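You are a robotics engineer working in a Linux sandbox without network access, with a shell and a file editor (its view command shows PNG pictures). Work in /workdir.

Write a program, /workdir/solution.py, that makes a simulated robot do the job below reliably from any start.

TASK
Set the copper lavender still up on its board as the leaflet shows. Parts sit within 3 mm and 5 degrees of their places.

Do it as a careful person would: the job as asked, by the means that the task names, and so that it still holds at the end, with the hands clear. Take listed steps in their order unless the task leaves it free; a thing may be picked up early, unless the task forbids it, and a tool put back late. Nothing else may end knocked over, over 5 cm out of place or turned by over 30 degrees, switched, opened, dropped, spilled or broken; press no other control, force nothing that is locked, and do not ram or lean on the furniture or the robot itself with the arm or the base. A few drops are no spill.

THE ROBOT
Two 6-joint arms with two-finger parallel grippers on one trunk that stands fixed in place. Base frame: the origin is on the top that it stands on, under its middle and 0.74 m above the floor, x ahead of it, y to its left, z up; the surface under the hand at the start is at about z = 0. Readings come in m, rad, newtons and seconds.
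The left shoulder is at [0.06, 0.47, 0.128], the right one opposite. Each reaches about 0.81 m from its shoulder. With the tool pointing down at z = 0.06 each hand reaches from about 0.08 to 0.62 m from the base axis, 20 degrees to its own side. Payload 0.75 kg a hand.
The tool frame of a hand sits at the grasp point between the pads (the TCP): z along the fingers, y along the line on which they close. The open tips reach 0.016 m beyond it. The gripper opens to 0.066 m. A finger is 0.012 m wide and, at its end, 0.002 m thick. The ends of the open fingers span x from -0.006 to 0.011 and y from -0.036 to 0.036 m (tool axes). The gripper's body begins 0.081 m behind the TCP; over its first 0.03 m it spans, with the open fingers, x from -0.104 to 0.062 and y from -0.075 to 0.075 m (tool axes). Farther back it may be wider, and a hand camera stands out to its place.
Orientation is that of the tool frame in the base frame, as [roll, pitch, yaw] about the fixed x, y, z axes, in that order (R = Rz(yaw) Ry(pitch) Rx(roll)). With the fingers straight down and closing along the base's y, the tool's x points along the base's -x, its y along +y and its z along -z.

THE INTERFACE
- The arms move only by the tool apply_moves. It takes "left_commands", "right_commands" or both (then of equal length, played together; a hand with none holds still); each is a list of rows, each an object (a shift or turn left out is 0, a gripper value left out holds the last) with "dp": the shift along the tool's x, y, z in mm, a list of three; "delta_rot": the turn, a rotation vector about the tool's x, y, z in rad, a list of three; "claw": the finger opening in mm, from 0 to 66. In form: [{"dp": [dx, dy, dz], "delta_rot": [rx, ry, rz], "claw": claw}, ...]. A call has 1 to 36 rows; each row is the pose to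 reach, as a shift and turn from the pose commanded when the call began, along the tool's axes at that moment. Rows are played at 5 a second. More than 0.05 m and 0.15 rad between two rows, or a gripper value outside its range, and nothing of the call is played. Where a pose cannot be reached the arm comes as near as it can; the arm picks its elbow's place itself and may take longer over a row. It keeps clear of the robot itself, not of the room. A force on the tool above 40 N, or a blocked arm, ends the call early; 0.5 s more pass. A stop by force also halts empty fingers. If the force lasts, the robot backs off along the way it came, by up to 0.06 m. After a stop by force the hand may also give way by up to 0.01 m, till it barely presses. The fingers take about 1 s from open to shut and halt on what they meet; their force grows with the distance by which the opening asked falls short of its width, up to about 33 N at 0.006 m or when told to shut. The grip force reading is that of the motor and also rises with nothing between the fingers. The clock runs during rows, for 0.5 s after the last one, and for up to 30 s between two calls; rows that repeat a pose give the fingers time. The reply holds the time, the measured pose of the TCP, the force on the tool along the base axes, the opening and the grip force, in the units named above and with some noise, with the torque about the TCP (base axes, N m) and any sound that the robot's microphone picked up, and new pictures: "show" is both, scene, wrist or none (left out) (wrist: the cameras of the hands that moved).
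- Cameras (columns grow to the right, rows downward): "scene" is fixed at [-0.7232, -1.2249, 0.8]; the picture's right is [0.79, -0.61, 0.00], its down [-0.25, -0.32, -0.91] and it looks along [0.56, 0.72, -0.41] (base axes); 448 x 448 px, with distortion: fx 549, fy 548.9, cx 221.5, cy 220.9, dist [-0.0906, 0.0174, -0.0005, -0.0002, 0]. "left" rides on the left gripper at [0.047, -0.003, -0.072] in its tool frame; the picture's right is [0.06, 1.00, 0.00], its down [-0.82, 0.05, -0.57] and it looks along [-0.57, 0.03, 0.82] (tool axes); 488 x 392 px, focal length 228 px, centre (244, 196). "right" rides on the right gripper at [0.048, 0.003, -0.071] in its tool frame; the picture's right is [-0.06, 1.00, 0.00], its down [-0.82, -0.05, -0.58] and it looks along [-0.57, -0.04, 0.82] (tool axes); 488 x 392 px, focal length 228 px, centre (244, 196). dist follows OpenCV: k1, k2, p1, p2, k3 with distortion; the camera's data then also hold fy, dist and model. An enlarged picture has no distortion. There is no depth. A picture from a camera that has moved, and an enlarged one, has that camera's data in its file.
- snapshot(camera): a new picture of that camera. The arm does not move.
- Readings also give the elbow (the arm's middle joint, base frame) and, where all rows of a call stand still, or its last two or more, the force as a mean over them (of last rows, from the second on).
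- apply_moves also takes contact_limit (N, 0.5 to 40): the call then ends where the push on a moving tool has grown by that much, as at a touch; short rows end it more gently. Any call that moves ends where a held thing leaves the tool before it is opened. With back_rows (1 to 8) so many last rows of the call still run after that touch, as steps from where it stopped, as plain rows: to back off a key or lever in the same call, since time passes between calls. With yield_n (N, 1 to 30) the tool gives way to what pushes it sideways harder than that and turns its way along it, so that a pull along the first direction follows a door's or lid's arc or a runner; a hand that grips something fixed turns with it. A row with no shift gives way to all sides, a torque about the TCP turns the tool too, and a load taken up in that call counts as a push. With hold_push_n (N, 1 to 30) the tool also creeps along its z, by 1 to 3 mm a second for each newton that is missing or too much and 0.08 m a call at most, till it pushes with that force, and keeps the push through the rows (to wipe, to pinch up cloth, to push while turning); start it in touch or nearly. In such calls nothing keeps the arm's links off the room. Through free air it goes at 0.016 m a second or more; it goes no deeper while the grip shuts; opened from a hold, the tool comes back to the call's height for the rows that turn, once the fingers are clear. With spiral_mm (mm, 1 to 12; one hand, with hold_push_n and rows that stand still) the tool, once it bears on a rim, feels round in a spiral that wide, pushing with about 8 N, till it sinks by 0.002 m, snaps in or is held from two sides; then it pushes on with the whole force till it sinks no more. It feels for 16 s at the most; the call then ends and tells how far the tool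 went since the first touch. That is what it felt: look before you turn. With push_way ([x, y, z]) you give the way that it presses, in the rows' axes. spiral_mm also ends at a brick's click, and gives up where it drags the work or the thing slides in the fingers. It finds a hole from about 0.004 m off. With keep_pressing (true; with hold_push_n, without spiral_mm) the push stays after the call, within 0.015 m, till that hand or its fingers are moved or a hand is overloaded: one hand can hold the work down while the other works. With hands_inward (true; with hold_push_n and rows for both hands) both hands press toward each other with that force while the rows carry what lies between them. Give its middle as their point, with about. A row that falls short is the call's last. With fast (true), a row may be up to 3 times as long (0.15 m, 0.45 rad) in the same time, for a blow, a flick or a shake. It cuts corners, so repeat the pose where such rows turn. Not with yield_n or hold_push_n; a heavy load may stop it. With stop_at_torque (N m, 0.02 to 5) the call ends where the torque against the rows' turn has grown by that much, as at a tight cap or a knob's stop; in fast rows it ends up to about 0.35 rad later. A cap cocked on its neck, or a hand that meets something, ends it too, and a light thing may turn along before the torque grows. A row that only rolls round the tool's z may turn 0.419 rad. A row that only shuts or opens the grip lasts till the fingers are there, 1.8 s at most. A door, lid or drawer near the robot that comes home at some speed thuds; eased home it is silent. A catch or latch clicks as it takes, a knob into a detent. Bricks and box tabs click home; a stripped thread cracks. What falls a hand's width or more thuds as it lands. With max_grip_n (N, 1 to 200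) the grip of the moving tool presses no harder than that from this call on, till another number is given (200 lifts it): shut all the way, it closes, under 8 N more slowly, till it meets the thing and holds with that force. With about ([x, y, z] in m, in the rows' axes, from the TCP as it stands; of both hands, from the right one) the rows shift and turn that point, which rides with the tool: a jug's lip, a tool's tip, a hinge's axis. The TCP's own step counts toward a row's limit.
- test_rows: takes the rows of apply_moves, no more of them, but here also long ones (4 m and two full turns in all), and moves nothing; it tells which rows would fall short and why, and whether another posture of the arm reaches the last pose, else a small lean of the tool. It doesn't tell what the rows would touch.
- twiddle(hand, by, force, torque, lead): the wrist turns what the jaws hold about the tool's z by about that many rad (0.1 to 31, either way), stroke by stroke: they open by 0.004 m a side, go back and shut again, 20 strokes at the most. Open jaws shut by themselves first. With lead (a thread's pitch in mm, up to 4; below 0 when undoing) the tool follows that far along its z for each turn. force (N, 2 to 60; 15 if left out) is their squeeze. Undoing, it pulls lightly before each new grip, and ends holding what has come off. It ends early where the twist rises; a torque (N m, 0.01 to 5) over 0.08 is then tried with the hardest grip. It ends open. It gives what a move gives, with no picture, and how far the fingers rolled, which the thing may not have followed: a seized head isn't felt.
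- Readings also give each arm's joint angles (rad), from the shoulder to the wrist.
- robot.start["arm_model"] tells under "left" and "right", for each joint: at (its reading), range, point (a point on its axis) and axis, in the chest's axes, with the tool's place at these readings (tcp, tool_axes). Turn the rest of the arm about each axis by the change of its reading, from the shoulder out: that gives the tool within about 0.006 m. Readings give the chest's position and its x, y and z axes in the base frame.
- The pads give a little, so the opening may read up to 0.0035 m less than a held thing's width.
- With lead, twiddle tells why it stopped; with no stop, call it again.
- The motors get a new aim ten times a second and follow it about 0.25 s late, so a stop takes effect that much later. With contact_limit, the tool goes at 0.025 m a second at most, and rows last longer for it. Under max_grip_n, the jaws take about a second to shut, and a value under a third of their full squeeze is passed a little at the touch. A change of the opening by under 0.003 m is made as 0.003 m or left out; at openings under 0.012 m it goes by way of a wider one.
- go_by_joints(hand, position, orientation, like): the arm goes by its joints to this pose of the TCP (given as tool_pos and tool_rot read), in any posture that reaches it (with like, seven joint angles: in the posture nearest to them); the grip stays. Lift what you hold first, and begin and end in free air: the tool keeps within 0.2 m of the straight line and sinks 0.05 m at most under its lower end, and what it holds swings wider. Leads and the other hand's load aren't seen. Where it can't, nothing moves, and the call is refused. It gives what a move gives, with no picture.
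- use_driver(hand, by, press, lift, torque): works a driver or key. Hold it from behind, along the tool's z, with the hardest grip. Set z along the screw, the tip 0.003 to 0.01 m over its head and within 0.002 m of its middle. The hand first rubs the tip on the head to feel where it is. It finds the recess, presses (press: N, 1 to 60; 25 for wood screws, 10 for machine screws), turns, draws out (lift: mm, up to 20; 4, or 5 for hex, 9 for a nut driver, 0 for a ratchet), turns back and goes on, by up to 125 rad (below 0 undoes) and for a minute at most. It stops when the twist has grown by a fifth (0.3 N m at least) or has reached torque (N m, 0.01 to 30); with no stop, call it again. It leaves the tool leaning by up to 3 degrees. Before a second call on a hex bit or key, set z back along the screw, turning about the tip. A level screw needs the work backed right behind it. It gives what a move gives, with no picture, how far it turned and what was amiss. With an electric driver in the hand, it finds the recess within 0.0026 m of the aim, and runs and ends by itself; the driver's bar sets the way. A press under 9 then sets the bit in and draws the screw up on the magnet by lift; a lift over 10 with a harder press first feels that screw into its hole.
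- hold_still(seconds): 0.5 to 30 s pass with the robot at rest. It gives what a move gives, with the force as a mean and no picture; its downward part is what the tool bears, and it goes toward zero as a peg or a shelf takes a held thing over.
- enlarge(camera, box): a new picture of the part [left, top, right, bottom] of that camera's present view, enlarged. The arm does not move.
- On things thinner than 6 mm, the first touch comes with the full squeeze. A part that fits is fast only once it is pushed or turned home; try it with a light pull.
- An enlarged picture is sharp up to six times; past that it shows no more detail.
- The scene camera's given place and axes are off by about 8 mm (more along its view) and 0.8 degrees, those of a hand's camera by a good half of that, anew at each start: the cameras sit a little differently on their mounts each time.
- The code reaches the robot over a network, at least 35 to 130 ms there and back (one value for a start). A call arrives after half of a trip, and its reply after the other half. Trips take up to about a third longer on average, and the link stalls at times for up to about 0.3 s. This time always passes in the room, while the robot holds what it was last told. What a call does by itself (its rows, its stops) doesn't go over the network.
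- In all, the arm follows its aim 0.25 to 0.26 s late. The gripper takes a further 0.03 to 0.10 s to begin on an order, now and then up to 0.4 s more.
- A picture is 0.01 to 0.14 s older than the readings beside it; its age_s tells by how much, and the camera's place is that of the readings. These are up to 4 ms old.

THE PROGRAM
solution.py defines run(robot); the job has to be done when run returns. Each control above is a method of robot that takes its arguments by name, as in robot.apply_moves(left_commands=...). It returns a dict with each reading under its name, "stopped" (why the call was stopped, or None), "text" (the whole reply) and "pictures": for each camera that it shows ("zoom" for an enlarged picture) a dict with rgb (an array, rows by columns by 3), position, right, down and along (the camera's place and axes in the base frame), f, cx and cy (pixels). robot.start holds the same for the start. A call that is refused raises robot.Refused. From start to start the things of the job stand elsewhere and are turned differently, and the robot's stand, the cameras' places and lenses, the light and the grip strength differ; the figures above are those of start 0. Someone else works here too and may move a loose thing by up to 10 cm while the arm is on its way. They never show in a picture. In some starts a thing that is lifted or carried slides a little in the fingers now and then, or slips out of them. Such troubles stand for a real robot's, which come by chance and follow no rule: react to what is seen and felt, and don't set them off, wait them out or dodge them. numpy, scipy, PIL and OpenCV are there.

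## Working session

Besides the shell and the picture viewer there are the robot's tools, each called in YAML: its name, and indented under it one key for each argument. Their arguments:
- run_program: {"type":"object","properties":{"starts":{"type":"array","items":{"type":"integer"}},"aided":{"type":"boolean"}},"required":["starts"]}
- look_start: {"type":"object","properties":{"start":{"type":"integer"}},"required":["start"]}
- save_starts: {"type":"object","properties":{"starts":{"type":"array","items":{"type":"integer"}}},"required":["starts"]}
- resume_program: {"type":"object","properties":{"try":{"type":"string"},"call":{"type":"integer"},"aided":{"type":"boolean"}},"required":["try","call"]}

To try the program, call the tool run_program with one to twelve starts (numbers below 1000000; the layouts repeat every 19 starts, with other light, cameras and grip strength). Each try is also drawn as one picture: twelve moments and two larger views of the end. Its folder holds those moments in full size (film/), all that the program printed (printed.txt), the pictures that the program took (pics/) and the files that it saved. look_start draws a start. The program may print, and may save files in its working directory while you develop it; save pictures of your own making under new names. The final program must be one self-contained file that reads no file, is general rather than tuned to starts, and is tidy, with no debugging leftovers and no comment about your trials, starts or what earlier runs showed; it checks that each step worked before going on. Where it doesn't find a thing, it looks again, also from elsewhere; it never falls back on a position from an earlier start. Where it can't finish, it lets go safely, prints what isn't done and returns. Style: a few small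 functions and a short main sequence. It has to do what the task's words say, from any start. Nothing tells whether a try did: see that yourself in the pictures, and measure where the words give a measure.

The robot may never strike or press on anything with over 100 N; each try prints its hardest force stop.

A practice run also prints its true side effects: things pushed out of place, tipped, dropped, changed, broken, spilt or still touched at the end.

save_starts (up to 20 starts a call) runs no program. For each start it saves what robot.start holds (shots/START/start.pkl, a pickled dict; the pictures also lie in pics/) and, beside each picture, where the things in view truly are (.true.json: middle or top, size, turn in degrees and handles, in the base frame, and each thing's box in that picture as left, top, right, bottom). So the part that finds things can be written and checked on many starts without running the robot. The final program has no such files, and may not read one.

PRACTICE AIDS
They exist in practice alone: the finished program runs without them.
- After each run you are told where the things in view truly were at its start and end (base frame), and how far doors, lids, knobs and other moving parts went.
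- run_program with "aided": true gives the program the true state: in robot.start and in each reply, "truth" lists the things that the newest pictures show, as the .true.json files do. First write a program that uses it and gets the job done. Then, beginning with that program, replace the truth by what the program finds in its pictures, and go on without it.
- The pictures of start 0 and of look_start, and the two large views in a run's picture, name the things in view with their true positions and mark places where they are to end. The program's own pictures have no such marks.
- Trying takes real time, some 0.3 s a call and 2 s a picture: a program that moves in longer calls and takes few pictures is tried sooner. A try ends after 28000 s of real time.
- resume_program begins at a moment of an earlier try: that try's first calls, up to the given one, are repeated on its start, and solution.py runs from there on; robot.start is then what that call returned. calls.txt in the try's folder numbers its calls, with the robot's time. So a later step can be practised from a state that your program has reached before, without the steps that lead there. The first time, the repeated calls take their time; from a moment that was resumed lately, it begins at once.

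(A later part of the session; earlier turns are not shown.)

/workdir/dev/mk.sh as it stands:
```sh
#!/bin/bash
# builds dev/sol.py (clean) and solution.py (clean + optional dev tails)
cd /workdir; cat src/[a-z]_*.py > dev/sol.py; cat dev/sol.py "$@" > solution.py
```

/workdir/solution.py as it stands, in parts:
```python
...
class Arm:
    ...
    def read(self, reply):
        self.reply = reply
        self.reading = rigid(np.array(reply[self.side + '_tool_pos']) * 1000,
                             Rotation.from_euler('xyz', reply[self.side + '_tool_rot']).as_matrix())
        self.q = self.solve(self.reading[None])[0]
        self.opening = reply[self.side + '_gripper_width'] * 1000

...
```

```bash
cd /workdir && cat src/e_plan.py src/f_find.py
```

```text
# ------------------------------------------------------------------------------ keeping clear
# Obstacles are upright cylinders: x, y, radius, bottom, top.

FIXTURES = [(0, 0, 1e4, -1e3, 0), (0, 0, 45, 0, 40), (0, 0, 25, 0, 900),
            *((60, y, radius, 0, high) for y in (-470, 470) for radius, high in ((105, 25), (65, 170)))]
# A camera's angles over the table, its distances, and its angles away from what it looks at.
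SIDE_VIEWS = np.radians([20, 30, 40, 52]), (230, 290, 360), (0, .45)
HIGH_VIEWS = np.radians([48, 60, 72]), (330, 400), (0, .2, .4)
UNSEEN = [(0, 0, 1e4, 0, 140), (900, 0, 340, 0, 270)]
BULK = dict(
    board=[*((x, y, 38, 0, 19) for x in range(-132, 133, 44) for y in (-30, 30)), (STAND_X, 0, 41, 0, 74)],
    burner=[(0, 0, 22, 0, 31)], ring=[(0, 0, 40, 0, 48)], boiler=[(0, 0, 46, 0, 42), (0, 0, 29, 0, 64)],
    column=[(0, 0, 29, 0, 50)], sieve=[(0, 0, 24, 0, 19), (0, 0, 6, 0, 34)], head=[(0, 0, 33, 0, 38), (0, 0, 10, 0, 62)],
    flask=[(0, 0, 21, 0, 28), (0, 0, 11, 0, 39)], cooler=[(0, 0, 35, 0, 70), (0, 0, 9, 0, 93), (50, 0, 8, 0, 15), (68, 0, 8, 0, 12)],
    pipe=[(-70, 0, 9, 79, 134), (70, 0, 9, 19, 80), *((x, 0, 9, 94 - .42 * x, 114 - .42 * x) for x in range(-50, 60, 20))],
    holder=[*((x, 0, 36, 0, 10) for x in (-70, -25, 25, 70)), (-70, 0, 14, 0, 89), (70, 0, 14, 0, 29)],
    leaflet=[(x + 25, y, 25, 0, min(2 * x + 50, 270)) for x in range(0, 150, 24) for y in range(-200, 201, 25)])


def bulk(name, pose):
    """A thing as obstacles; where it is not upright, each of its cylinders becomes three."""
    x, y, radius, low, high = np.array(BULK[name], float).T
    count, rows = 1 if pose[2, 2] > .95 else 3, []
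    half = (high - low) / count / 2 * abs(pose[2, 2]) + radius * norm(pose[2, :2])
    for share in (np.arange(count) + .5) / count:
        places = carry(pose, np.c_[x, y, low + share * (high - low)])
        rows.append(np.c_[places[:, :2], radius, places[:, 2] - half, places[:, 2] + half])
    return np.vstack(rows)


def load_balls(name):
    """Small balls round the lower and upper rims of a part's bulk."""
    return np.vstack([np.c_[circle(radius - 3, z, 8) + [x, y, 0], [3] * 8]
                      for x, y, radius, low, high in BULK[name] for z in (low + 3, high - 3)])


def gaps(balls, posts):
    """For each pose's balls, the smallest distance to an obstacle."""
    low, high = balls[..., :2].min((0, 1)) - 110, balls[..., :2].max((0, 1)) + 110
    posts = posts[((posts[:, :2] + posts[:, 2:3] > low) & (posts[:, :2] - posts[:, 2:3] < high)).all(1)]
    x, y, z, radius = np.float32(np.moveaxis(balls, -1, 0)[..., None])
    posts = np.float32(posts)
    aside = np.sqrt((x - posts[:, 0]) ** 2 + (y - posts[:, 1]) ** 2) - posts[:, 2]
    above = np.maximum(posts[:, 3] - z, z - posts[:, 4])
    apart = np.sqrt(np.maximum(aside, 0) ** 2 + np.maximum(above, 0) ** 2) + np.minimum(np.maximum(aside, above), 0)
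    return (apart - radius).min((1, 2), initial=60)


def obstacles(world, arm=None, without=()):
    """All that stands about; given an arm, the other arm too."""
    posts = [FIXTURES] + [UNSEEN] * (world.things['leaflet'].pose is None)
    posts += [bulk(name, thing.place()) for name, thing in world.things.items()
              if thing.pose is not None and name not in without and not (arm and thing.hand is arm)]
    if arm:
        other = world.other(arm)
        x, y, z, radius = other.balls(other.tool()[None], other.opening)[0].T
        posts.append(np.c_[x, y, radius, z - radius, z + radius])
    return np.vstack(posts)


def travel(world, arm, goal):
    """Takes the hand, and what it holds, to a pose by a way that keeps clear of everything."""
    posts, start, end = obstacles(world, arm), arm.unpack(arm.tool()), arm.unpack(goal)
    held = [thing for thing in world.things.values() if thing.hand is arm]

    def room(poses):
        balls = [arm.balls(poses, arm.opening)]
        for thing in held:
            local = load_balls(thing.name)
            balls.append(np.dstack([carry(poses @ thing.pose, local[:, :3]), np.tile(local[:, 3], (len(poses), 1))]))
        return gaps(np.hstack(balls), posts)

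    ends = pack(np.array([start, end]))
    end_room, least_slack = room(ends), min(0, *arm.slack(ends)) - .04
    ways = routes(start, end, bool(held)) if end_room[1] > 3 else []
    for (widening, plenty), corners in itertools.product(((.25, 20), (.05, 10)), ways):
        poses = arm.line(corners, 20)
        away = norm(poses[:, None, :3, 3] - ends[:, :3, 3], axis=2)
        needed = np.minimum((end_room - 3 + widening * away).min(1), plenty)
        if arm.slack(poses).min() >= least_slack and (room(poses) >= needed).all():
            arm.trim[:] = 0
            return arm.steer(arm.readings_for(arm.line(corners, 22 if held else 32)), learn=True)
    raise Trouble(f'the {arm.side} hand has no clear way')


def routes(start, end, loaded):
    """Ways from one pose to another, as lists of corners: short ones first, with a load low ones."""
    def over(corner, height):
        return np.r_[corner[:2], max(height, corner[2]), corner[3:]]

    def effort(corners):
        places = np.array(corners)[:, :3]
        return norm(np.diff(places, axis=0), axis=1) @ (1 + loaded * ((places[1:, 2] + places[:-1, 2]) / 2 - low) / 40)

    low, high = sorted([start[2], end[2]])
    ways = [[start, end]] + [[start, over(start, high + up), over(end, high + up), end] for up in range(0, 150, 15)]
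        height = low + (high - low + 140) * RANDOM.random() ** 3
        shares = np.sort(RANDOM.random(2))[:, None]
        turns = np.sort(RANDOM.random(2))[:, None] if tries % 2 else shares
        first, second = start + (end - start) * np.c_[shares, shares, 0 * shares, turns, turns, turns]
        for corner in (first, second):
            corner[:3] = *corner[:2] + RANDOM.normal(size=2) * (20 + tries / 5), height
        ways.append([start, over(start, height), over(first, start[2]), first, second, over(second, end[2]), over(end, height), end])
    return sorted(ways, key=effort)


def post_of(arm, x, y, z, yaw, tilt):
    """A tool pose given for the left arm, in degrees, and mirrored for the right one."""
    return frame(x, y * arm.sign, z, np.radians(yaw) * arm.sign, np.radians(tilt)) @ DOWN


def park(world, arm):
    """Takes an empty hand out of the way and opens it."""
    post = post_of(arm, 300, 430, 290, -10, 0)
    if norm((arm.tool() - post)[:3, 3]) > 25:
        travel(world, arm, post)
    if arm.opening < 60:
        arm.grip(66)


def lookouts(world, arm, targets, radius, avoid, choices):
    """Tool poses from which the hand's camera sees rims of this radius past its fingers, the best first."""
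    bearing, rise, far, off = np.array(list(itertools.product(np.radians(range(0, 360, 12)), *choices))).T
    way = np.c_[np.cos(bearing) * np.cos(rise), np.sin(bearing) * np.cos(rise), -np.sin(rise)]
    eyes = targets.mean(0) - way * far[:, None]
    poses = pack(np.c_[eyes, bearing, .96 - rise + off, 0 * rise]) @ inv(LENS)
    usable = arm.slack(poses) > .03
    if not usable.any():
        return []
    poses, eyes, way, rise, far = (column[usable] for column in (poses, eyes, way, rise, far))
    posts = obstacles(world, arm)
    cost = (np.maximum(60 - gaps(arm.balls(poses, 66), posts), 0) / 12) ** 4 + far / 200 + (rise / .6) ** 2
    cost += (arm.solve(poses)[:, 3] / 1.7) ** 8
    for target, aside in itertools.product(targets, (-radius, 0, radius)):
        ends = target + aside * unit(np.cross(way, [0, 0, 1]))
        rays = ends[:, None] + unit(eyes - ends)[:, None] * np.arange(radius + 25, 220, 14)[:, None]
        x, y, z = unit(carry(inv(poses @ LENS), ends[:, None])[:, 0]).T
        cost += 2 * ((gaps(np.dstack([rays, 0 * rays[..., 0]]), posts) < 4) | (x < -.36 * z) & (abs(y) > .22) | (x > 0))
    for eye in avoid:
        cost += 4 * (way @ unit(targets.mean(0) - eye)) ** 2
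    return poses[np.argsort(cost)[:6]]


def look_out(world, arm, targets, radius, avoid, choices):
    """Takes a free hand to where its camera sees the targets, across other eyes' lines of sight."""
    for pose in lookouts(world, arm, np.array(targets), radius, avoid, choices):
        with contextlib.suppress(Trouble):
            travel(world, arm, pose)
            return world.look(arm)
    raise Trouble(f'the {arm.side} camera has no clear view')


# ------------------------------------------------------------------------------------- finding

BOARD_POSTS = [(230, 70, 300, 0, 0), (300, 210, 290, -80, 5), (240, 110, 230, -15, 0), (290, 270, 240, -65, 22),
               (410, 160, 270, -130, 8)]
SIDE_POSTS = [(330, 420, 370, -150, -25), (230, 370, 300, -120, -20), (370, 330, 330, 20, -5), (440, 490, 320, -15, -5)]
CELL = 5
GRID = np.stack(np.meshgrid(np.arange(-100, 801, CELL), np.arange(-650, 651, CELL), indexing='ij'), -1)
LEVELS = np.array([4, 14, 24, 34, 44, 58, 72, 86, 100, 114, 128])
OUTLINES = dict(cooler=[(35, 0), (35, 64)], boiler=[(36, 0), (46, 22), (42, 36), (28, 49), (28, 64)],
                column=[(28, 0), (28, 50)], head=[(24, 0), (32, 18), (28, 31), (9, 45)], ring=[(40, 0), (40, 48)],
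                burner=[(22, 0), (22, 15), (8, 25)], sieve=[(23, 10), (22, 20)], flask=[(21, 0), (21, 20), (10, 31), (10, 39)])
COLOURS = dict(board='yellow', leaflet='white', pipe='copper', cooler='copper', boiler='copper', column='copper',
               head='copper', ring='black', burner='yellow', sieve='purple', flask='blue')


def on_grid(view, image, z):
    """What the picture shows of each grid cell at a height."""
    pixels = view.pixels(carry(inv(view.camera()), np.dstack([GRID, np.full(GRID.shape[:2], z)])))
    return cv2.remap(image, np.float32(pixels), None, cv2.INTER_LINEAR)


def colour_maps(view):
    """Which pixels have which colour, judged against the colour of the table."""
    tones, clear = np.log(np.float32(cv2.GaussianBlur(view.rgb, (0, 0), .7)) + 8), view.clear
    table = (on_grid(view, clear, 0) > 0) & (norm(GRID - view.camera()[:2, 3], axis=2) < 450)
    red, green, blue = np.moveaxis(tones - np.median(on_grid(view, tones, 0)[table], 0), 2, 0)
    warm, deep = red - green, green - blue
    black = (np.maximum(red, blue) < -.85) & (deep < .7)
    copper = (warm > .4 - .27 * np.exp(-1.8 * np.maximum(deep, 0))) & (deep > -.2) & ((red > -.85) | (warm > .45))
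    maps = dict(copper=copper, black=black & ~copper, yellow=(deep > .22) & ~copper & ~black,
                purple=(deep < -.42) & (warm > -.12), blue=(warm < -.24) & (deep < -.22),
                white=(deep < -.11) & (abs(warm + .12) < .12) & (blue > .1))
    return {name: np.float32(mask * clear) for name, mask in {**maps, 'seen': 1}.items()}


def colour_space(views):
    """For each colour, the share of the views that show it in each cell of the space over the table."""
    sums = {}
    for view in views:
        maps = colour_maps(view)
        image = np.dstack(list(maps.values()))
        nearness = (400 / np.maximum(norm(GRID - view.camera()[:2, 3], axis=2), 400)) ** 4
        cells = np.array([np.dstack([on_grid(view, image[..., k:k + 4].copy(), z) for k in (0, 4)]) for z in LEVELS])
        for k, name in enumerate(maps):
            sums[name] = sums.get(name, 0) + cells[..., k] * np.float32(nearness)
    return {name: (cells / (sums['seen'] + .1)) ** 2 for name, cells in sums.items()}


def rests(name):
    """The poses in which a thing can lie on a level top, with its middle over the origin; upright first."""
    if name not in OUTLINES:
        return [np.eye(4)] + [frame(0, side * MIDDLES['pipe'], z, lean=side * np.pi / 2) for z in (7.5, 17) for side in (-1, 1)]
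    radii, heights = np.array(OUTLINES[name]).T
    return [frame(MIDDLES[name] * np.sin(tilt), 0, max(radii * np.sin(tilt) - heights * np.cos(tilt)), tilt=tilt)
            for tilt in np.radians([0, 90, 28, 180, 120, 55, 150])]


@functools.cache
def template(name, rest):
    """Points where a thing's colour should show and, in a second list, points just beyond it."""
    box = np.array(list(itertools.product(np.arange(-234, 236, 4.), np.arange(-234, 236, 4.), LEVELS)))
    local = carry(inv(rests(name)[rest]), box)
    x, y, z = local.T
    if name == 'board':
        beyond = np.where(z == BOARD_TOP, np.maximum(abs(x) - 160, abs(y) - 60), np.inf)
    elif name == 'leaflet':
        beyond = np.where((z == LEVELS[0]) & (x < 30), np.maximum(-x, abs(y) - 210), np.inf)
    elif name == 'pipe':
        beyond = np.full(len(box), np.inf)
        beyond[abs(y) < 24] = norm(local[abs(y) < 24, None] - chop(np.array(PIPE_LINE), 3)[0], axis=2).min(1) - 5
    else:
        radii, heights = np.array(OUTLINES[name]).T
        beyond = np.hypot(x, y) - np.interp(z, heights, radii, left=-20, right=-20)
    return box[(beyond < 0) & (beyond > (-7 if name in ('ring', 'column') else -99))], box[(beyond > 4) & (beyond < 18)]


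def peaks(space, name, yaws, allowed=1, rest=0):
    """Level poses in which a thing's colour shows best, one after the other."""
    inside, outside = template(name, rest)
    points = np.vstack([inside, outside])
    weights = np.r_[np.full(len(inside), 1 / len(inside)), np.full(len(outside), -1 / len(outside))]
    half = int(norm(points[:, :2], axis=1).max() / CELL) + 1
    scores = []
    for yaw in np.radians(yaws):
        cells = np.int32(np.round(carry(frame(yaw=yaw), points)[:, :2] / CELL)) + half
        kernels = np.zeros((len(LEVELS), 2 * half + 1, 2 * half + 1), np.float32)
        np.add.at(kernels, (np.searchsorted(LEVELS, points[:, 2]), *cells.T), weights)
        scores.append(sum(cv2.filter2D(level, -1, kernel, borderType=cv2.BORDER_CONSTANT)
                          for level, kernel in zip(space[COLOURS[name]], kernels) if kernel.any()))
    scores = np.array(scores) * allowed
    while scores.max() > .08:
        turn, *cell = np.unravel_index(scores.argmax(), scores.shape)
        yield frame(*GRID[tuple(cell)], 0, np.radians(yaws[turn]))
        scores *= norm(GRID - GRID[tuple(cell)], axis=2) > 35


def sight_fingers(world, view):
    """Finds out from the edges of its own fingers how a camera sits on the hand."""
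    fingers = world.things['fingers']
    corners = [finger(view.hands[0][2], side) for side in (-1, 1)]
    fingers.pieces = [Tube(one[pair]) for one in corners for pair in ([0, 1], [2, 3], [1, 4])]
    now, view.arm.q = view.arm.q, view.q
    world.put(fingers, np.eye(4), hand=view.arm)
    world.loosen(fingers, [.1] * 3 + [.001] * 3)
    share = world.fit([view], [fingers], .85, masked=False, tries=100)
    fingers.pose, fingers.hand, view.arm.q = None, None, now
    return share >= .85


def calibrate(world, views):
    """Finds the board and, from it and the fingers, the errors of both arms and cameras."""
    board = world.things['board']
    for first in views:
        world.forget()
        if not all(any(sight_fingers(world, view) for view in views if view.arm is arm) for arm in world.arms):
            raise Trouble('a camera does not show its fingers')
        guess = next(peaks(colour_space([first]), 'board', range(0, 180, 3)), frame())
        shares = []
        for yaw in (0, np.pi):
            world.put(board, guess @ frame(yaw=yaw), [6, 6, 0, 0, 0, .04])
            shares.append(world.fit([first], [board], needed=2))
        world.put(board, guess @ frame(yaw=np.pi * np.argmax(shares)), [100, 100, 0, 0, 0, .3])
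        left = [first] + [view for view in views if view is not first]
        for _ in range(2):
            left = [view for view in left if world.fit([view], [board], .75, tries=200) < .75]
        if all(sum(view.arm is arm for view in left) <= 1 for arm in world.arms):
            return
    raise Trouble('the board was not found')


def free_cells(world, name, fallen):
    """The grid cells in which a part may be. It may fall on the board, but a brass one doesn't show there."""
    free = np.ones(GRID.shape[:2], np.uint8)
    for x, y, radius, low, _ in obstacles(world, without=['holder'] * (name == 'pipe') + ['board'] * (fallen and name != 'burner')):
        if 0 <= low + 1 < 30 and radius < 200:
            cv2.circle(free, np.int32(((x, y) - GRID[0, 0]) / CELL + .5)[::-1].tolist(), int((radius + 14) / CELL), 0, -1)
    return free


def on_board(world, place, margin=0):
    return (abs(carry(inv(world.things['board'].pose), place[None])[0, :2]) < np.array([160, 60]) + margin).all()


def showing(world, views, thing, count):
    """The nearest views that would show a good deal of a thing."""
    def shows(view):
        return len(world.visible(view, thing, view.clear)) > .4 * len(world.visible(view, thing, None))

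    near = sorted(views, key=lambda view: norm(view.camera()[:3, 3] - thing.middle()))
    return list(itertools.islice(filter(shows, near), count))


def turn_to_spout(views, pose):
    """Turns the cooler's pose to where a thin piece of copper sticks out."""
    poses = np.array([pose @ frame(yaw=yaw) for yaw in np.radians(range(0, 360, 3))])
    probes = carry(poses, np.array([(x, y, 9) for y in (-11, 0, 11) for x in range(42, 70, 3)]))
    scores = np.zeros(len(poses))
    for view in sorted(views, key=lambda view: norm(view.camera()[:3, 3] - pose[:3, 3]))[:10]:
        pixels = np.float32(view.pixels(carry(inv(view.camera()), probes)))
        left, on, right = np.split(cv2.remap(colour_maps(view)['copper'], pixels, None, cv2.INTER_LINEAR), 3, 1)
        scores += (on * (1 - left) * (1 - right)).sum(1)
    return poses[np.argmax(scores + np.roll(scores, 1) + np.roll(scores, -1))]


def standing_guesses(world, views, space, name, area=1):
    """Where a part may stand upright on the table, and how far off that may be."""
    free = free_cells(world, name, fallen=False) * area
    for pose in itertools.islice(peaks(space, name, range(0, 360, 5) if name == 'pipe' else [0], free), 5):
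        yield turn_to_spout(views, pose) if name == 'cooler' else pose, [5, 5, .2, .002, .002, .07]


def fallen_guesses(world, views, space, name, area, place):
    """Where a part may have come to rest after a fall near a place, upright or on its side."""
    def landed(pose):
        return raised(pose, BOARD_TOP * on_board(world, pose[:3, 3]))

    wide, free, poses = [7, 7, 3, .12, .12, .15], free_cells(world, name, fallen=True) * area, rests(name)
    if name == 'pipe':
        for rest in range(1, len(poses)):
            for pose in itertools.islice(peaks(space, name, range(0, 360, 5), free, rest), 3):
                yield landed(pose) @ poses[rest], wide
        return
    likely = [landed(pose) for pose in itertools.islice(peaks(space, name, range(0, 360, 30), free, 1), 2)]
    nearby = [landed(frame(*place[:2] + shift)) for shift in sorted(itertools.product(range(-45, 46, 15), repeat=2), key=norm)]
    for pose in likely + nearby:
        yield turn_to_spout(views, pose) if name == 'cooler' else pose, wide
    for pose, rest in itertools.product(likely, poses[1:]):
        for yaw in np.arange(0, 2 * np.pi, .42 / (norm(rest[:2, 2]) + .01)):
            yield pose @ frame(yaw=yaw) @ rest, wide


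def locate(world, views, name, guesses, least_views):
    """Tries guesses at a part's pose against the edges in the views and keeps the best, if it is good."""
    thing, board, trials = world.things[name], world.things['board'], [(0, 0)]
    for pose, sigmas in guesses:
        world.put(thing, pose, sigmas, base=board)
        near = showing(world, views, thing, 3)
        if len(near) >= least_views:
            trials.append((world.fit(near, [thing], needed=2, tries=120), len(trials), pose, sigmas, near))
        thing.pose = None
        if max(trials)[0] > .91:
            break
    share, _, *best = max(trials)
    if share > .7:
        world.put(thing, *best[:2], base=board)
        if world.fit(best[2], [thing], .76, tries=120) < .76:
            thing.pose = None
    note_holder(world)
    return thing.pose is not None


def note_holder(world):
    """While the pipe stands in its holder, it tells where that is."""
    pipe = world.things['pipe']
    if pipe.pose is not None and abs(pipe.place()[2, 3]) < 4 and pipe.place()[2, 2] > .995:
        world.put(world.things['holder'], pipe.place())


def survey(world, posts):
    """Pictures of the table from each post, by both hands."""
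    views = []
    for arm in world.arms:
        park(world, world.other(arm))
        for pose in (post_of(arm, *post) for post in posts):
            while gaps(arm.balls(pose[None], 66), obstacles(world))[0] < 25 and pose[2, 3] < 350:
                pose = raised(pose, 15)
            with contextlib.suppress(Trouble):
                travel(world, arm, pose)
                views.append(world.look(arm))
    return views


def find_all(world):
    """Looks the table over; the leaflet stands beyond the board."""
    views = survey(world, BOARD_POSTS + SIDE_POSTS)
    calibrate(world, [view for k, view in enumerate(views) if k % (len(views) // 2) < len(BOARD_POSTS)])
    space, beyond = colour_space(views), GRID[..., 0] > world.things['board'].pose[0, 3] + 60
    world.things['leaflet'].pose = next(peaks(space, 'leaflet', range(-30, 31, 2), beyond), None)
    if world.things['leaflet'].pose is None:
        raise Trouble('the leaflet was not found')
    for name in ('pipe', 'boiler', 'cooler', 'column', 'head', 'ring', 'burner', 'sieve', 'flask'):
        locate(world, views, name, standing_guesses(world, views, space, name), 1)
    for thing in (world.things[name] for name in PARTS if world.things[name].pose is None):
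        with contextlib.suppress(Trouble):
            search(world, thing)


def standing(world):
    """The board and what is seen of the parts set up on it."""
    return [world.things[name] for name in ('board', *world.done) if name != 'sieve']


def look_round(world, place):
    """Pictures of a place from high up and from three sides."""
    arm, views = world.arms[int(place[1] < 0)], []
    for hand in (world.other(arm), arm):
        park(world, hand)
    for _ in range(3):
        views.append(look_out(world, arm, [place], 60, [view.camera()[:3, 3] for view in views], HIGH_VIEWS))
    world.fit(views, standing(world), .68, tries=100)
    return views


def search(world, thing):
    """Looks for a part round where it was last, then all over the table and closely at each likely place."""
    def found_near(place):
        views = look_round(world, np.r_[place[:2], place[2] / 2 + 15])
        space, area = colour_space(views), norm(GRID - place[:2], axis=2) < 170
        return locate(world, views, name, itertools.chain(
            [(last, [4, 4, 5, .1, .1, .1])] if last is not None else [], standing_guesses(world, views, space, name, area),
            fallen_guesses(world, views, space, name, area, place)), 2)

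    name, last, thing.pose = thing.name, thing.pose, None
    if last is not None and found_near(last[:3, 3]):
        return
    space = colour_space(survey(world, BOARD_POSTS + SIDE_POSTS))
    likely = peaks(space, name, range(0, 360, 15), free_cells(world, name, fallen=True), int(name == 'pipe'))
    if not any(found_near(pose[:3, 3]) for pose in itertools.islice(likely, 4)):
        raise Trouble(f'the {name} was not found')
```

```bash
cd /workdir && cat src/g_grasp.py src/h_hand.py dev/log.py dev/drop.py dev/rec.py
```

```text
# ------------------------------------------------------------------------------ choosing poses
# In the leaflet's order. tips: how high over the part's foot the finger tips hold it; width: what
# lies between them; slant: how many degrees off its axis they may come; base and seat: what it goes
# on, and where; depth: how far it sinks in there; covers: what can't be taken away once it is on.

Part = collections.namedtuple('Part', 'tips width slant base seat depth covers')
PARTS = dict(
    burner=Part(8, 44, 140, 'board', frame(STOVE_X, 0, BOARD_TOP), 4, []),
    ring=Part(28, 3, 60, 'board', frame(STOVE_X, 0, BOARD_TOP), 6, ['burner']),
    boiler=Part(51, 56.6, 60, 'ring', frame(z=39.2), 8.8, ['ring']),
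    column=Part(34, 57, 140, 'boiler', frame(z=56), 8, ['boiler']),
    sieve=Part(21.5, 11.8, 65, 'column', frame(z=10), 40, ['column', 'boiler']),
    head=Part(47, 18, 90, 'column', frame(z=42), 8, ['column', 'sieve']),
    flask=Part(9, 42, 140, 'board', frame(FLASK_X, 0, BOARD_TOP), 5, []),
    cooler=Part(73, 18, 75, 'board', frame(STAND_X, 0, 62), 11, ['flask']),
    pipe=Part(104, 12, 70, 'cooler', None, 10, ['head', 'cooler']))
KEYED = ('cooler', 'pipe')
PAD = frame(PAD_X, 0, TIP_Z - 4)
IMPOSSIBLE = 100
Plan = collections.namedtuple('Plan', 'cost arm grasp turn')


def seat_of(world, name):
    """Where a part belongs, going by what it rests on; its play is used to keep the stack straight."""
    if name == 'pipe':
        high, low = (world.things[end].pose @ [0, 0, z, 1] for end, z in (('head', 62), ('cooler', 92)))
        return frame(*(high + low)[:3] / 2 - PIPE_ENDS.mean(0), np.arctan2(*(low - high)[1::-1]))
    part = PARTS[name]
    seat = world.things[part.base].pose @ part.seat
    off_axis = (world.things['board'].pose @ frame(STOVE_X) - seat)[:2, 3] * (part.base != 'board')
    return frame(*unit(off_axis) * min(norm(off_axis), .6)) @ seat


@functools.cache
def grasps(name):
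    """Tool poses in the part's frame. Each row is one way to hold it, turned round its axis."""
    tips, turns = PARTS[name].tips, range(0, 360, 10)
    tilts = np.radians(range(-PARTS[name].slant, PARTS[name].slant + 1, 5))
    if name == 'pipe':
        tube, turns = frame(z=tips, tilt=-.396), [0]
        holds = [tube @ frame(along, lean=np.radians(roll)) @ frame(yaw=flip, tilt=tilt)
                 @ frame(z=-11 if abs(roll) < 50 else 6 * tilt ** 2 - 2) for along in (-30, 0, 30) for flip in (0, np.pi)
                 for roll in (-90, -75, -40, -20, 0, 20, 40, 75, 90) for tilt in tilts]
    else:
        holds = [frame(0, aside, tips + 4 * np.cos(tilt) + 5 * abs(np.sin(tilt)), tilt=tilt)
                 for tilt in tilts for aside in ((-38.5, 38.5) if name == 'ring' else (0,))]
    return np.array([frame(yaw=yaw) for yaw in np.radians(turns)]) @ np.array(holds)[:, None] @ DOWN @ inv(PAD)


def awkward(world, arm, name, pose, opening, rise):
    """How awkward each grasp on a part at this pose is, the ways back and up from it included."""
    tools = (pose @ grasps(name)).reshape(-1, 4, 4)
    posts = obstacles(world, without=[name] + PARTS[name].covers * int(pose[2, 3] > 5 and name != 'cooler'))
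    cost = np.zeros(len(tools))
    for poses in (tools, raised(tools, rise), backed(tools, 50)):
        slack = arm.slack(poses)
        cost += (np.maximum(.2 - slack, 0) / .12) ** 2 + IMPOSSIBLE * (slack < 0) + arm.solve(poses) ** 2 @ [0, 0, 0, .2, 0, .013]
        left = cost < IMPOSSIBLE
        if left.any():
            fingers = arm.balls(poses[left], opening)
            gap = np.minimum(gaps(fingers, posts[posts[:, 4] > 20]), gaps(arm.balls(poses[left]), posts))
            cost[left] += (np.maximum(22 - gap, 0) / 10) ** 2 + IMPOSSIBLE * ((gap < 3) | (fingers[..., 2].min(1) < 3))
    return cost.reshape(grasps(name).shape[:2])


def plan_move(world, name, start, goal):
    """The best hand and grasp to take a part from one pose to another, and how it is turned there."""
    part, ways, keyed, plans = PARTS[name], grasps(name), name in KEYED, []
    slant = 8 * (1 + ways[..., 2, 2]) + (name == 'pipe') * (abs(ways[..., 1, 3]) + abs((ways @ PAD)[..., 0, 3])) / 12
    lifted = raised(start @ ways, max((goal - start)[2, 3] + part.depth, 0) + 30).reshape(-1, 4, 4)
    for arm in world.arms:
        fetch = awkward(world, arm, name, start, min(part.width + 24, 66), 30)
        leave = awkward(world, arm, name, goal, part.width + 10, part.depth + 30)
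        strain = (np.maximum(-arm.slack(lifted), 0) / .12).reshape(fetch.shape) ** 2
        costs = fetch + slant + strain + (leave if keyed else leave.min(1, keepdims=True))
        way, first = np.unravel_index(costs.argmin(), costs.shape)
        last = first if keyed else leave[way].argmin()
        plans.append(Plan(costs.min(), arm, ways[way, first], ways[way, last] @ inv(ways[way, first])))
    return min(plans, key=lambda plan: plan.cost)


def free_spots(world, thing):
    """Places on the table with room for a part and the fingers, the nearest first."""
    spots = np.array(list(itertools.product(range(130, 520, 40), range(-400, 401, 40), [30], [0])))
    posts = obstacles(world, without=[thing.name])
    room = gaps(spots[:, None] + [0, 0, 0, 80 if thing.name in KEYED else 50], posts[posts[:, 4] > 5])
    spots = spots[room > 15, :2]
    return [frame(*spot) for spot in spots[np.argsort(norm(spots - thing.middle()[:2], axis=1))]]


def plan_stopover(world, thing, goal):
    """Where to put a part down to grip it anew: upright, or so nearly that it rights itself, or on its side."""
    name, poses = thing.name, rests(thing.name)
    for rest in poses[1:3] if name == 'pipe' else [poses[0], poses[2], poses[1]]:
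        options = []
        for spot in free_spots(world, thing)[:40]:
            spot = spot @ frame(yaw=RANDOM.uniform(0, 2 * np.pi)) @ rest
            plan = plan_move(world, name, thing.pose, spot)
            if plan.cost < IMPOSSIBLE:
                onward = min(plan_move(world, name, spot @ plan.turn, goal).cost, IMPOSSIBLE)
                options.append((plan.cost + onward + norm((spot - thing.pose)[:2, 3]) / 100, len(options), spot, plan))
            if len(options) >= 6 and min(options)[0] < 15:
                break
        if options:
            return min(options)[2:]
    raise Trouble(f'the {name} cannot be gripped where it is')


# ------------------------------------------------------------------------------------ handling

SLIDE = np.array([2.5, .5, 4, .02, .05, .03])
SETTLE = np.array([1, 1, 1.5, .02, .02, .03])


def seated(thing, goal, within):
    """Whether a part is in its seat, and less than this far above it. A sieve that is deep in can't jam."""
    pose = thing.place()
    error = between(goal, pose @ frame(yaw=0 if thing.name in KEYED else heading(inv(pose) @ goal)))
    error /= 3 if thing.name == 'sieve' else 1
    return norm(error[:2]) < 3.5 and abs(error[2]) < within and norm(error[3:]) < .06


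def unload(world, arm):
    """A change of load bends the arm a little differently."""
    world.loosen(arm, [0, .001, .001, .001, .002, .001])


def pick(world, thing, arm, grasp):
    """Closes in on a part by sight, grips it and lifts it clear."""
    part, opening = PARTS[thing.name], min(PARTS[thing.name].width + 24, 66)
    park(world, world.other(arm))
    travel(world, arm, backed(thing.pose @ grasp, 50))
    arm.grip(opening)
    world.unsettle(thing, [3, 3, 0, 0, 0, .05])
    for back, within in ((20, 2), (0, 1), (0, 1.4)):
        if world.fit([world.look(arm)], [thing], .65, tries=100) < .65:
            arm.glide(backed(arm.tool(), 50))
            raise Trouble(f'the {thing.name} is not where it was')
        goal = backed(thing.pose @ grasp, back)
        if norm((arm.tool() - goal)[:3, 3] * [1, 1, .35]) > within:
            arm.reach(goal, PAD, within)
    arm.grip(0)
    if not max(part.width - 4.5, 1) < arm.opening < part.width + 2:
        let_go(world, arm, opening, 50)
        raise Trouble(f'the fingers did not close on the {thing.name}')
    note_holder(world)
    lift = 30 if thing.middle()[2] < 50 else part.depth + 22
    world.put(thing, inv(grasp), hand=arm)
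    unload(world, arm)
    arm.glide(raised(arm.tool(), lift))


def let_go(world, arm, opening, distance):
    """Stops pressing, opens the fingers and draws them straight back."""
    arm.steer([arm.q])
    for thing in world.things.values():
        if thing.hand is arm:
            world.put(thing, thing.place())
    arm.grip(opening)
    unload(world, arm)
    arm.glide(backed(arm.tool(), distance))


def orient(world, views):
    """Finds out where the cameras are, from the board and what has been set up on it."""
    for sigma in (0, .003, .008):
        for view in views:
            world.loosen(view.arm, [sigma] * 6)
        if world.fit(views, standing(world), .58, tries=32 + int(2e4 * sigma)) >= .58:
            return
    raise Trouble('what stands on the board is not as it was')


def feet(name, pose):
    """The places at which a part meets its seat."""
    return carry(pose, PIPE_ENDS if name == 'pipe' else np.array([[0, 0, PARTS[name].depth + 5]]))


def face(world, arm, name, avoid):
    """Turns a free hand's camera on a part's seat and tells where the camera is."""
    view = look_out(world, arm, feet(name, seat_of(world, name)), min(PARTS[name].width + 5, 28), avoid, SIDE_VIEWS)
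    world.loosen(arm, [.002] * 6)
    orient(world, [view])
    return view.camera()[:3, 3]


def watch(world, thing, arm, goal):
    """Measures a part and what it goes on with both cameras. A far slide has to fit clearly better than none."""
    places = (feet(thing.name, goal) + feet(thing.name, thing.place())) / 2
    views = [world.look(arm)] + [world.look(world.other(arm), place, 140 - 40 * (thing.name == 'pipe')) for place in places]
    orient(world, views)
    doubt, needed = world.doubt.copy(), .8
    for scale in (1, 3, 1):
        world.doubt = doubt.copy()
        if thing.hand:
            world.loosen(thing, scale * SLIDE, inv(thing.pose) @ PAD)
        else:
            world.unsettle(thing, scale * SETTLE)
        share = world.fit(views, [thing], needed, tries=100 * scale)
        if share >= needed:
            return
        needed = max(share + .1, .62) if scale == 1 else .62
    raise Trouble(f'the {thing.name} is not where it should be')


def lower(world, thing, goal_of):
    """Lowers a part into its seat; on the rim, it edges toward the middle. Tells whether it went in."""
    arm, depth, free = thing.hand, PARTS[thing.name].depth, thing.hand.lag()
    for _ in range(3):
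        for _ in range(4):
            *way, above = (thing.place() - goal_of())[:3, 3]
            if above < 1:
                break
            on_rim = abs(above - depth) < 2
            down = 1 if on_rim else above + 2 if above < depth else above - depth + min(depth + 2, 7)
            arm.push([*-unit(way) * np.clip(norm(way), .8, 1.5) * on_rim, -down * (arm.lag() - free < 12)])
        if (thing.place() - goal_of())[2, 3] > depth - 20:
            watch(world, thing, arm, goal_of())
        if seated(thing, goal_of(), min(depth - 1.3, 3.5, 60 / depth)):
            return True
    return False


def place(world, thing, goal_of):
    """Brings the held part over its seat, lines it up by sight and lowers it in."""
    arm, part, eyes = thing.hand, PARTS[thing.name], []

    def tool_for(height):
        goal = goal_of()
        turn = 0 if thing.name in KEYED else heading(inv(goal) @ thing.place())
        return raised(goal @ frame(yaw=turn), part.depth + height) @ inv(thing.pose)

    travel(world, arm, raised(goal_of() @ inv(thing.pose), part.depth + 30))
    for attempt in range(4):
        if attempt % 2 == 0:
            eyes.append(face(world, world.other(arm), thing.name, [(arm.tool() @ LENS)[:3, 3], *eyes]))
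            watch(world, thing, arm, goal_of())
        arm.reach(tool_for(10), thing.pose, 2)
        watch(world, thing, arm, goal_of())
        arm.reach(tool_for(5), thing.pose, .7)
        if lower(world, thing, goal_of):
            return let_go(world, arm, part.width + 12, part.depth + 35)
        arm.glide(tool_for(20))
    raise Trouble(f'the {thing.name} does not go into its seat')


def set_down(world, thing, spots):
    """Puts the held part down, by feel, in the first of these poses that the hand can get to."""
    arm = thing.hand
    for spot in spots:
        with contextlib.suppress(Trouble):
            travel(world, arm, raised(spot @ inv(thing.pose), 35))
            break
    else:
        raise Trouble(f'the {thing.name} cannot be put down')
    arm.glide(raised(arm.tool(), -12))
    free = arm.lag()
    while arm.lag() - free < 10 and (thing.place() - spot)[2, 3] > -12:
        arm.push([0, 0, -5])
    let_go(world, arm, PARTS[thing.name].width + 16, 50)


def free_hands(world):
    """Puts down what the hands still hold, no more tilted than it is, and takes them up and away."""
    for thing in world.things.values():
        arm = thing.hand
        if arm and arm.opening < 1.2:
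            world.put(thing, thing.place())
        elif arm:
            arm.glide(raised(arm.tool(), 25))
            pose = thing.place()
            pose = frame(*-thing.middle()[:2], -bulk(thing.name, pose)[:, 3].min()) @ pose
            spots = [spot @ frame(yaw=turn) @ pose for spot in free_spots(world, thing)[:20] for turn in (0, 1, -1)]
            set_down(world, thing, [world.things['holder'].pose] * int(thing.name == 'pipe' and pose[2, 2] > .9) + spots)
    for arm in world.arms:
        park(world, arm)


# ------------------------------------------------------------------------------------- the job

def confirm(world, thing):
    """Counts a part as done if it has been measured in its seat."""
    goal = seat_of(world, thing.name)
    if seated(thing, goal, 1.7):
        level = frame(*thing.pose[:2, 3], goal[2, 3], heading(thing.pose))
        world.put(thing, level, [.2, .2, .2, .002, .002, .01], base=world.things['board'])
        world.done = [name for name in PARTS if name in (*world.done, thing.name)]
    return thing.name in world.done


def inspect(world):
    """Looks again at the topmost parts of what has been set up, and at those that are no longer covered."""
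    covered = set()
    for thing in [world.things[name] for name in world.done[::-1]]:
        was = thing.middle()
        if thing.name not in covered:
            world.done.remove(thing.name)
            try:
                face(world, world.arms[1], thing.name, [face(world, world.arms[0], thing.name, [])])
                watch(world, thing, world.arms[0], thing.pose)
            except Trouble:
                search(world, thing)
            confirm(world, thing)
        if norm(thing.middle() - was) < 25:
            covered.update(PARTS[thing.name].covers)


def next_part(world):
    """The first part that is not done, unless a later one has to be cleared off the board."""
    todo = [world.things[name] for name in PARTS if name not in world.done]
    strays = [thing for thing in todo[1:] if thing.pose is not None and on_board(world, thing.middle(), BULK[thing.name][0][2])]
    return [*strays[::-1], *todo][0], bool(strays)


def move_part(world, thing, aside):
    """Puts a part into its seat; if it is in the way or can't go there in one grip, stands it on the table."""
    name = thing.name
    goal = world.things['board'].pose @ frame(z=100) if aside else seat_of(world, name)
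    plan = plan_move(world, name, thing.pose, goal)
    if aside or plan.cost >= IMPOSSIBLE:
        spot, plan = plan_stopover(world, thing, goal)
        pick(world, thing, plan.arm, plan.grasp)
        set_down(world, thing, [spot @ plan.turn])
        return search(world, thing)
    pick(world, thing, plan.arm, plan.grasp)
    place(world, thing, lambda: seat_of(world, name) @ plan.turn)
    watch(world, thing, plan.arm, seat_of(world, name))
    if not confirm(world, thing):
        print(f'the {name} is not seated yet')


def recover(world, thing):
    """After a mishap: frees the hands, finds the part and, if it was over the board, checks what stands there."""
    over_board = thing.pose is not None and thing.place()[2, 3] > 8 and on_board(world, thing.middle(), 60)
    free_hands(world)
    search(world, thing)
    if over_board:
        inspect(world)


def assemble(world):
    """Fits part after part, and puts right what goes wrong on the way."""
    troubled = None
    for _ in range(len(PARTS) + 14):
        if len(world.done) == len(PARTS):
            return
        thing, aside = next_part(world)
        try:
            if troubled or thing.pose is None:
                thing, troubled = troubled or thing, None
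                recover(world, thing)
            else:
                move_part(world, thing, aside)
        except Trouble as trouble:
            print(trouble)
            troubled = thing


def run(robot):
    world = Belief(robot)
    for job in (find_all, assemble, free_hands):
        try:
            job(world)
        except (Trouble, robot.Refused) as trouble:
            print(trouble)
    missing = [name for name in PARTS if name not in world.done]
    print('not set up: ' + ', '.join(missing) if missing else 'the still is set up')


# ---- development only: log and overlays
import os as _os, pickle as _pk2
np.set_printoptions(precision=2, suppress=True, linewidth=200)
_os.makedirs('ov', exist_ok=True)
_logf = open('log.txt', 'w', buffering=1)
_S = dict(n=0, world=None, quiet=False, rec=None)
def _L(*a):
    print(len(_S['rec'].log) if _S['rec'] else '', *a, file=_logf)
def _overlay(W, v):
    m = v.clear; im = v.rgb[:, :, ::-1].copy(); im[(m > 0) & (cv2.erode(m, np.ones((3, 3))) == 0)] = (0, 255, 0)
    sc = 1.5; im = cv2.resize(im, None, fx=sc, fy=sc, interpolation=cv2.INTER_CUBIC)
    for t in W.things.values():
        if t.pose is None or not t.pieces: continue
        for u in (v.pixels(carry(inv(v.camera()), W.visible(v, t, m)[:, :3])) + .5) * sc - .5:
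            if abs(u).max() < 5000: cv2.circle(im, (int(u[0] * 16), int(u[1] * 16)), 16, (255, 255, 0), -1, cv2.LINE_AA, 4)
    return im
_fit = Belief.fit
def _fit2(self, views, things, needed=.5, **k):
    _S['world'] = self
    before = [t.place().copy() for t in things]; rel = [t.pose.copy() for t in things]
    s = _fit(self, views, things, needed, **k)
    if not _S['quiet'] and needed < 2 and (things[0].name != 'board' or s < .75):
        t = things[-1]; d = between(rel[-1], t.pose)
        _L('  fit', ','.join(t.name for t in things), round(s, 2), 'at', t.place()[:3, 3], 'd', d[:3], np.degrees(d[3:]).round(1))
        if 1:
            _S['n'] += 1
            cv2.imwrite(f"ov/{len(_S['rec'].log):03d}_{t.name}.jpg", np.hstack([cv2.resize(_overlay(self, v), (732, 588)) for v in views]))
    if not _S['quiet'] and needed < 2 and s >= needed and things[0].name != 'board':
        _S.setdefault('sets', []).append((len(_S['rec'].log), things[0].name, [(v.n, v.camera(), np.packbits(v.clear), v.clear.shape) for v in views], {n: t.place() for n, t in self.things.items() if t.pose is not None}, list(self.done), bool(things[0].hand)))
    return s
_vi = View.__init__
def _vi2(self, *a): _vi(self, *a); self.n = len(_S['rec'].log) if _S['rec'] else 0
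View.__init__ = _vi2
Belief.fit = _fit2
_seated = seated
def seated(thing, goal, within):
    r = _seated(thing, goal, within); pose = thing.place()
    e = between(goal, pose @ frame(yaw=0 if thing.name in KEYED else heading(inv(pose) @ goal)))
    _L('  seated', thing.name, r, e[:3], np.degrees(e[3:]).round(1), 'lag', round(thing.hand.lag(), 1) if thing.hand else ''); return r
_reach = Arm.reach
def _reach2(arm, goal, point, *a, **k):
    n = len(_S['rec'].log); errs = []; g = arm.glide
    def gl(*p, **kk): g(*p, **kk); errs.append((arm.tool() @ point - goal @ point)[:3, 3].round(1))
    arm.glide = gl
    try: _reach(arm, goal, point, *a, **k)
    finally: del arm.glide
    e = between(goal @ point, arm.tool() @ point)
    _L('  reach', len(_S['rec'].log) - n, *errs, 'turn', np.degrees(e[3:]).round(1))
Arm.reach = _reach2
def _wrap(name):
    f = globals()[name]
    def g(*a, **k):
        q = _S['quiet']
        if name in ('find_all', 'plan_stopover'): _S['quiet'] = True
        if not q: _L(name, *[getattr(x, 'name', getattr(x, 'side', x if isinstance(x, str) else '')) for x in a])
        try: r = f(*a, **k)
        except Trouble as e:
            _L('  !!', name, repr(e)); raise
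        finally: _S['quiet'] = q
        if name == 'search': _L('  found', a[1].name, a[1].pose[:3, 3], a[1].pose[:3, 2], round(np.degrees(heading(a[1].pose))))
        if name == 'plan_stopover': _L('  stopover', r[0][:3, 3], round(r[1].cost, 1), r[1].arm.side)
        if name == 'plan_move' and not q: _L('  plan', round(r[0], 1), r[1].side, 'tilt', round(np.degrees(np.arccos(np.clip(-r[2][2, 2], -1, 1)))))
        if name == 'look_out': _L('  post', a[1].unpack(a[1].tool()) * [1, 1, 1, 57.3, 57.3, 57.3])
        if name == 'pick': _L('  width', round(a[2].opening, 1))
        if name == 'find_all':
            for t in a[0].things.values(): _L('  ', t.name, None if t.pose is None else (t.pose[:3, 3], round(np.degrees(heading(t.pose)))))
        return r
    globals()[name] = g
for _n in ('find_all', 'search', 'plan_move', 'plan_stopover', 'pick', 'place', 'look_out', 'look_round', 'survey', 'let_go', 'set_down', 'free_hands', 'inspect', 'recover', 'move_part', 'lower'): _wrap(_n)
_play = Arm.play
def _play2(self, *a, **k):
    try: _play(self, *a, **k)
    except Trouble: _L('  STOP', self.reply['stopped'], self.tool()[:3, 3], [t.place()[:3, 3] for t in _S['world'].things.values() if t.hand is self]); raise
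Arm.play = _play2
def _dump(W, tag):
    _pk2.dump(dict(things={n: (t.pose, t.hand and t.hand.side) for n, t in W.things.items()}, doubt=W.doubt, done=W.done,
                   arms=[{k: v for k, v in a.__dict__.items() if k not in ('robot', 'reply', 'steer', 'glide')} for a in W.arms]), open(f"ov/{len(_S['rec'].log):03d}.{tag}.pkl", 'wb'))
def _dumping(name):
    f = globals()[name]
    def g(W, *a, **k):
        if name != 'travel': _dump(W, name); return f(W, *a, **k)
        try: return f(W, *a, **k)
        except Trouble as e:
            if 'clear way' in str(e): _dump(W, name); _L('  no way', a[0].side, a[0].unpack(a[1]) * [1, 1, 1, 57.3, 57.3, 57.3])
            raise
    globals()[name] = g
for _n in ('travel', 'search', 'move_part', 'inspect'): _dumping(_n)
_recover = recover
def recover(*a):
    _S['troubles'] = _S.get('troubles', 0) + 1
    if _S['troubles'] > 5: raise KeyboardInterrupt('too many troubles')
    return _recover(*a)


# ---- development only: lets a part fall during its carry, to practise the recovery
import os as _os3
_K = int(_os3.getcwd().split('start')[-1]); _rng = np.random.default_rng(_K)
_DROP = dict(name=list(PARTS)[_K % 9], at=_rng.uniform(.1, .95), armed=True)
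_travel = travel
def travel(world, arm, goal):
    t = world.things[_DROP['name']]
    if not (_DROP['armed'] and t.hand is arm): return _travel(world, arm, goal)
    st = arm.steer
    def steer(path, learn=False):
        del arm.steer; _DROP['armed'] = False
        st(path[:max(1, int(len(path) * _DROP['at']))])
        w = arm.opening; arm.grip(w + 8); arm.grip(0)
        _L('  DROPPED', t.name, t.place()[:3, 3], 'at', round(_DROP['at'], 2)); print('dropped', t.name, t.place()[:3, 3].round())
        raise Trouble('dropped on purpose')
    arm.steer = steer
    return _travel(world, arm, goal)
_confirm = confirm
def confirm(world, thing):
    r = _confirm(world, thing)
    if r and thing.name == _DROP['name'] and not _DROP['armed']: raise KeyboardInterrupt('recovered')
    return r


# ---- development only: records every call
import pickle as _pk, time as _time, traceback as _tb
class _Rec:
    def __init__(s, robot):
        s.r, s.start, s.Refused, s.log = robot, robot.start, robot.Refused, []; s.true = {}
    def __getattr__(s, name):
        def call(**kw):
            out = getattr(s.r, name)(**kw)
            s.log.append((name, kw, out))
            tr = out.get('truth') or []
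            for t in (tr['things'] if isinstance(tr, dict) else tr):
                n = t['name'].split()[-1]; c = np.array(t['centre']) * 1000; old = s.true.get(n); s.true[n] = c
                W = _S['world']
                if old is not None and norm(c - old) > 2.5 and not (W and n in W.things and W.things[n].hand): _L('  TRUTH', n, old, '->', c, t.get('yaw'), {k: v for k, v in t.items() if k not in ('name', 'centre', 'yaw', 'box', 'size', 'handles')})
            return out
        return call
_run = run
def run(robot):
    rec = _Rec(robot); _S['rec'] = rec; t = _time.time()
    try:
        _run(rec)
    except KeyboardInterrupt as e: print(e)
    except Exception:
        print(_tb.format_exc()[-260:]); _L(_tb.format_exc())
    finally:
        _pk.dump({'start': robot.start, 'log': rec.log, 'sets': _S.get('sets')}, open('rec.pkl', 'wb'))
        print('real s', round(_time.time() - t), 'cpu', round(_time.process_time()), 'calls', len(rec.log))
```

```bash
cd /workdir && bash dev/mk.sh dev/log.py dev/drop.py dev/rec.py && python -c "import ast;ast.parse(open('solution.py').read())" && df -h . | tail -1 && du -sh runs
```

```text
/dev/vda        252G  8.5G   73G  11% /
6.3G	runs
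```

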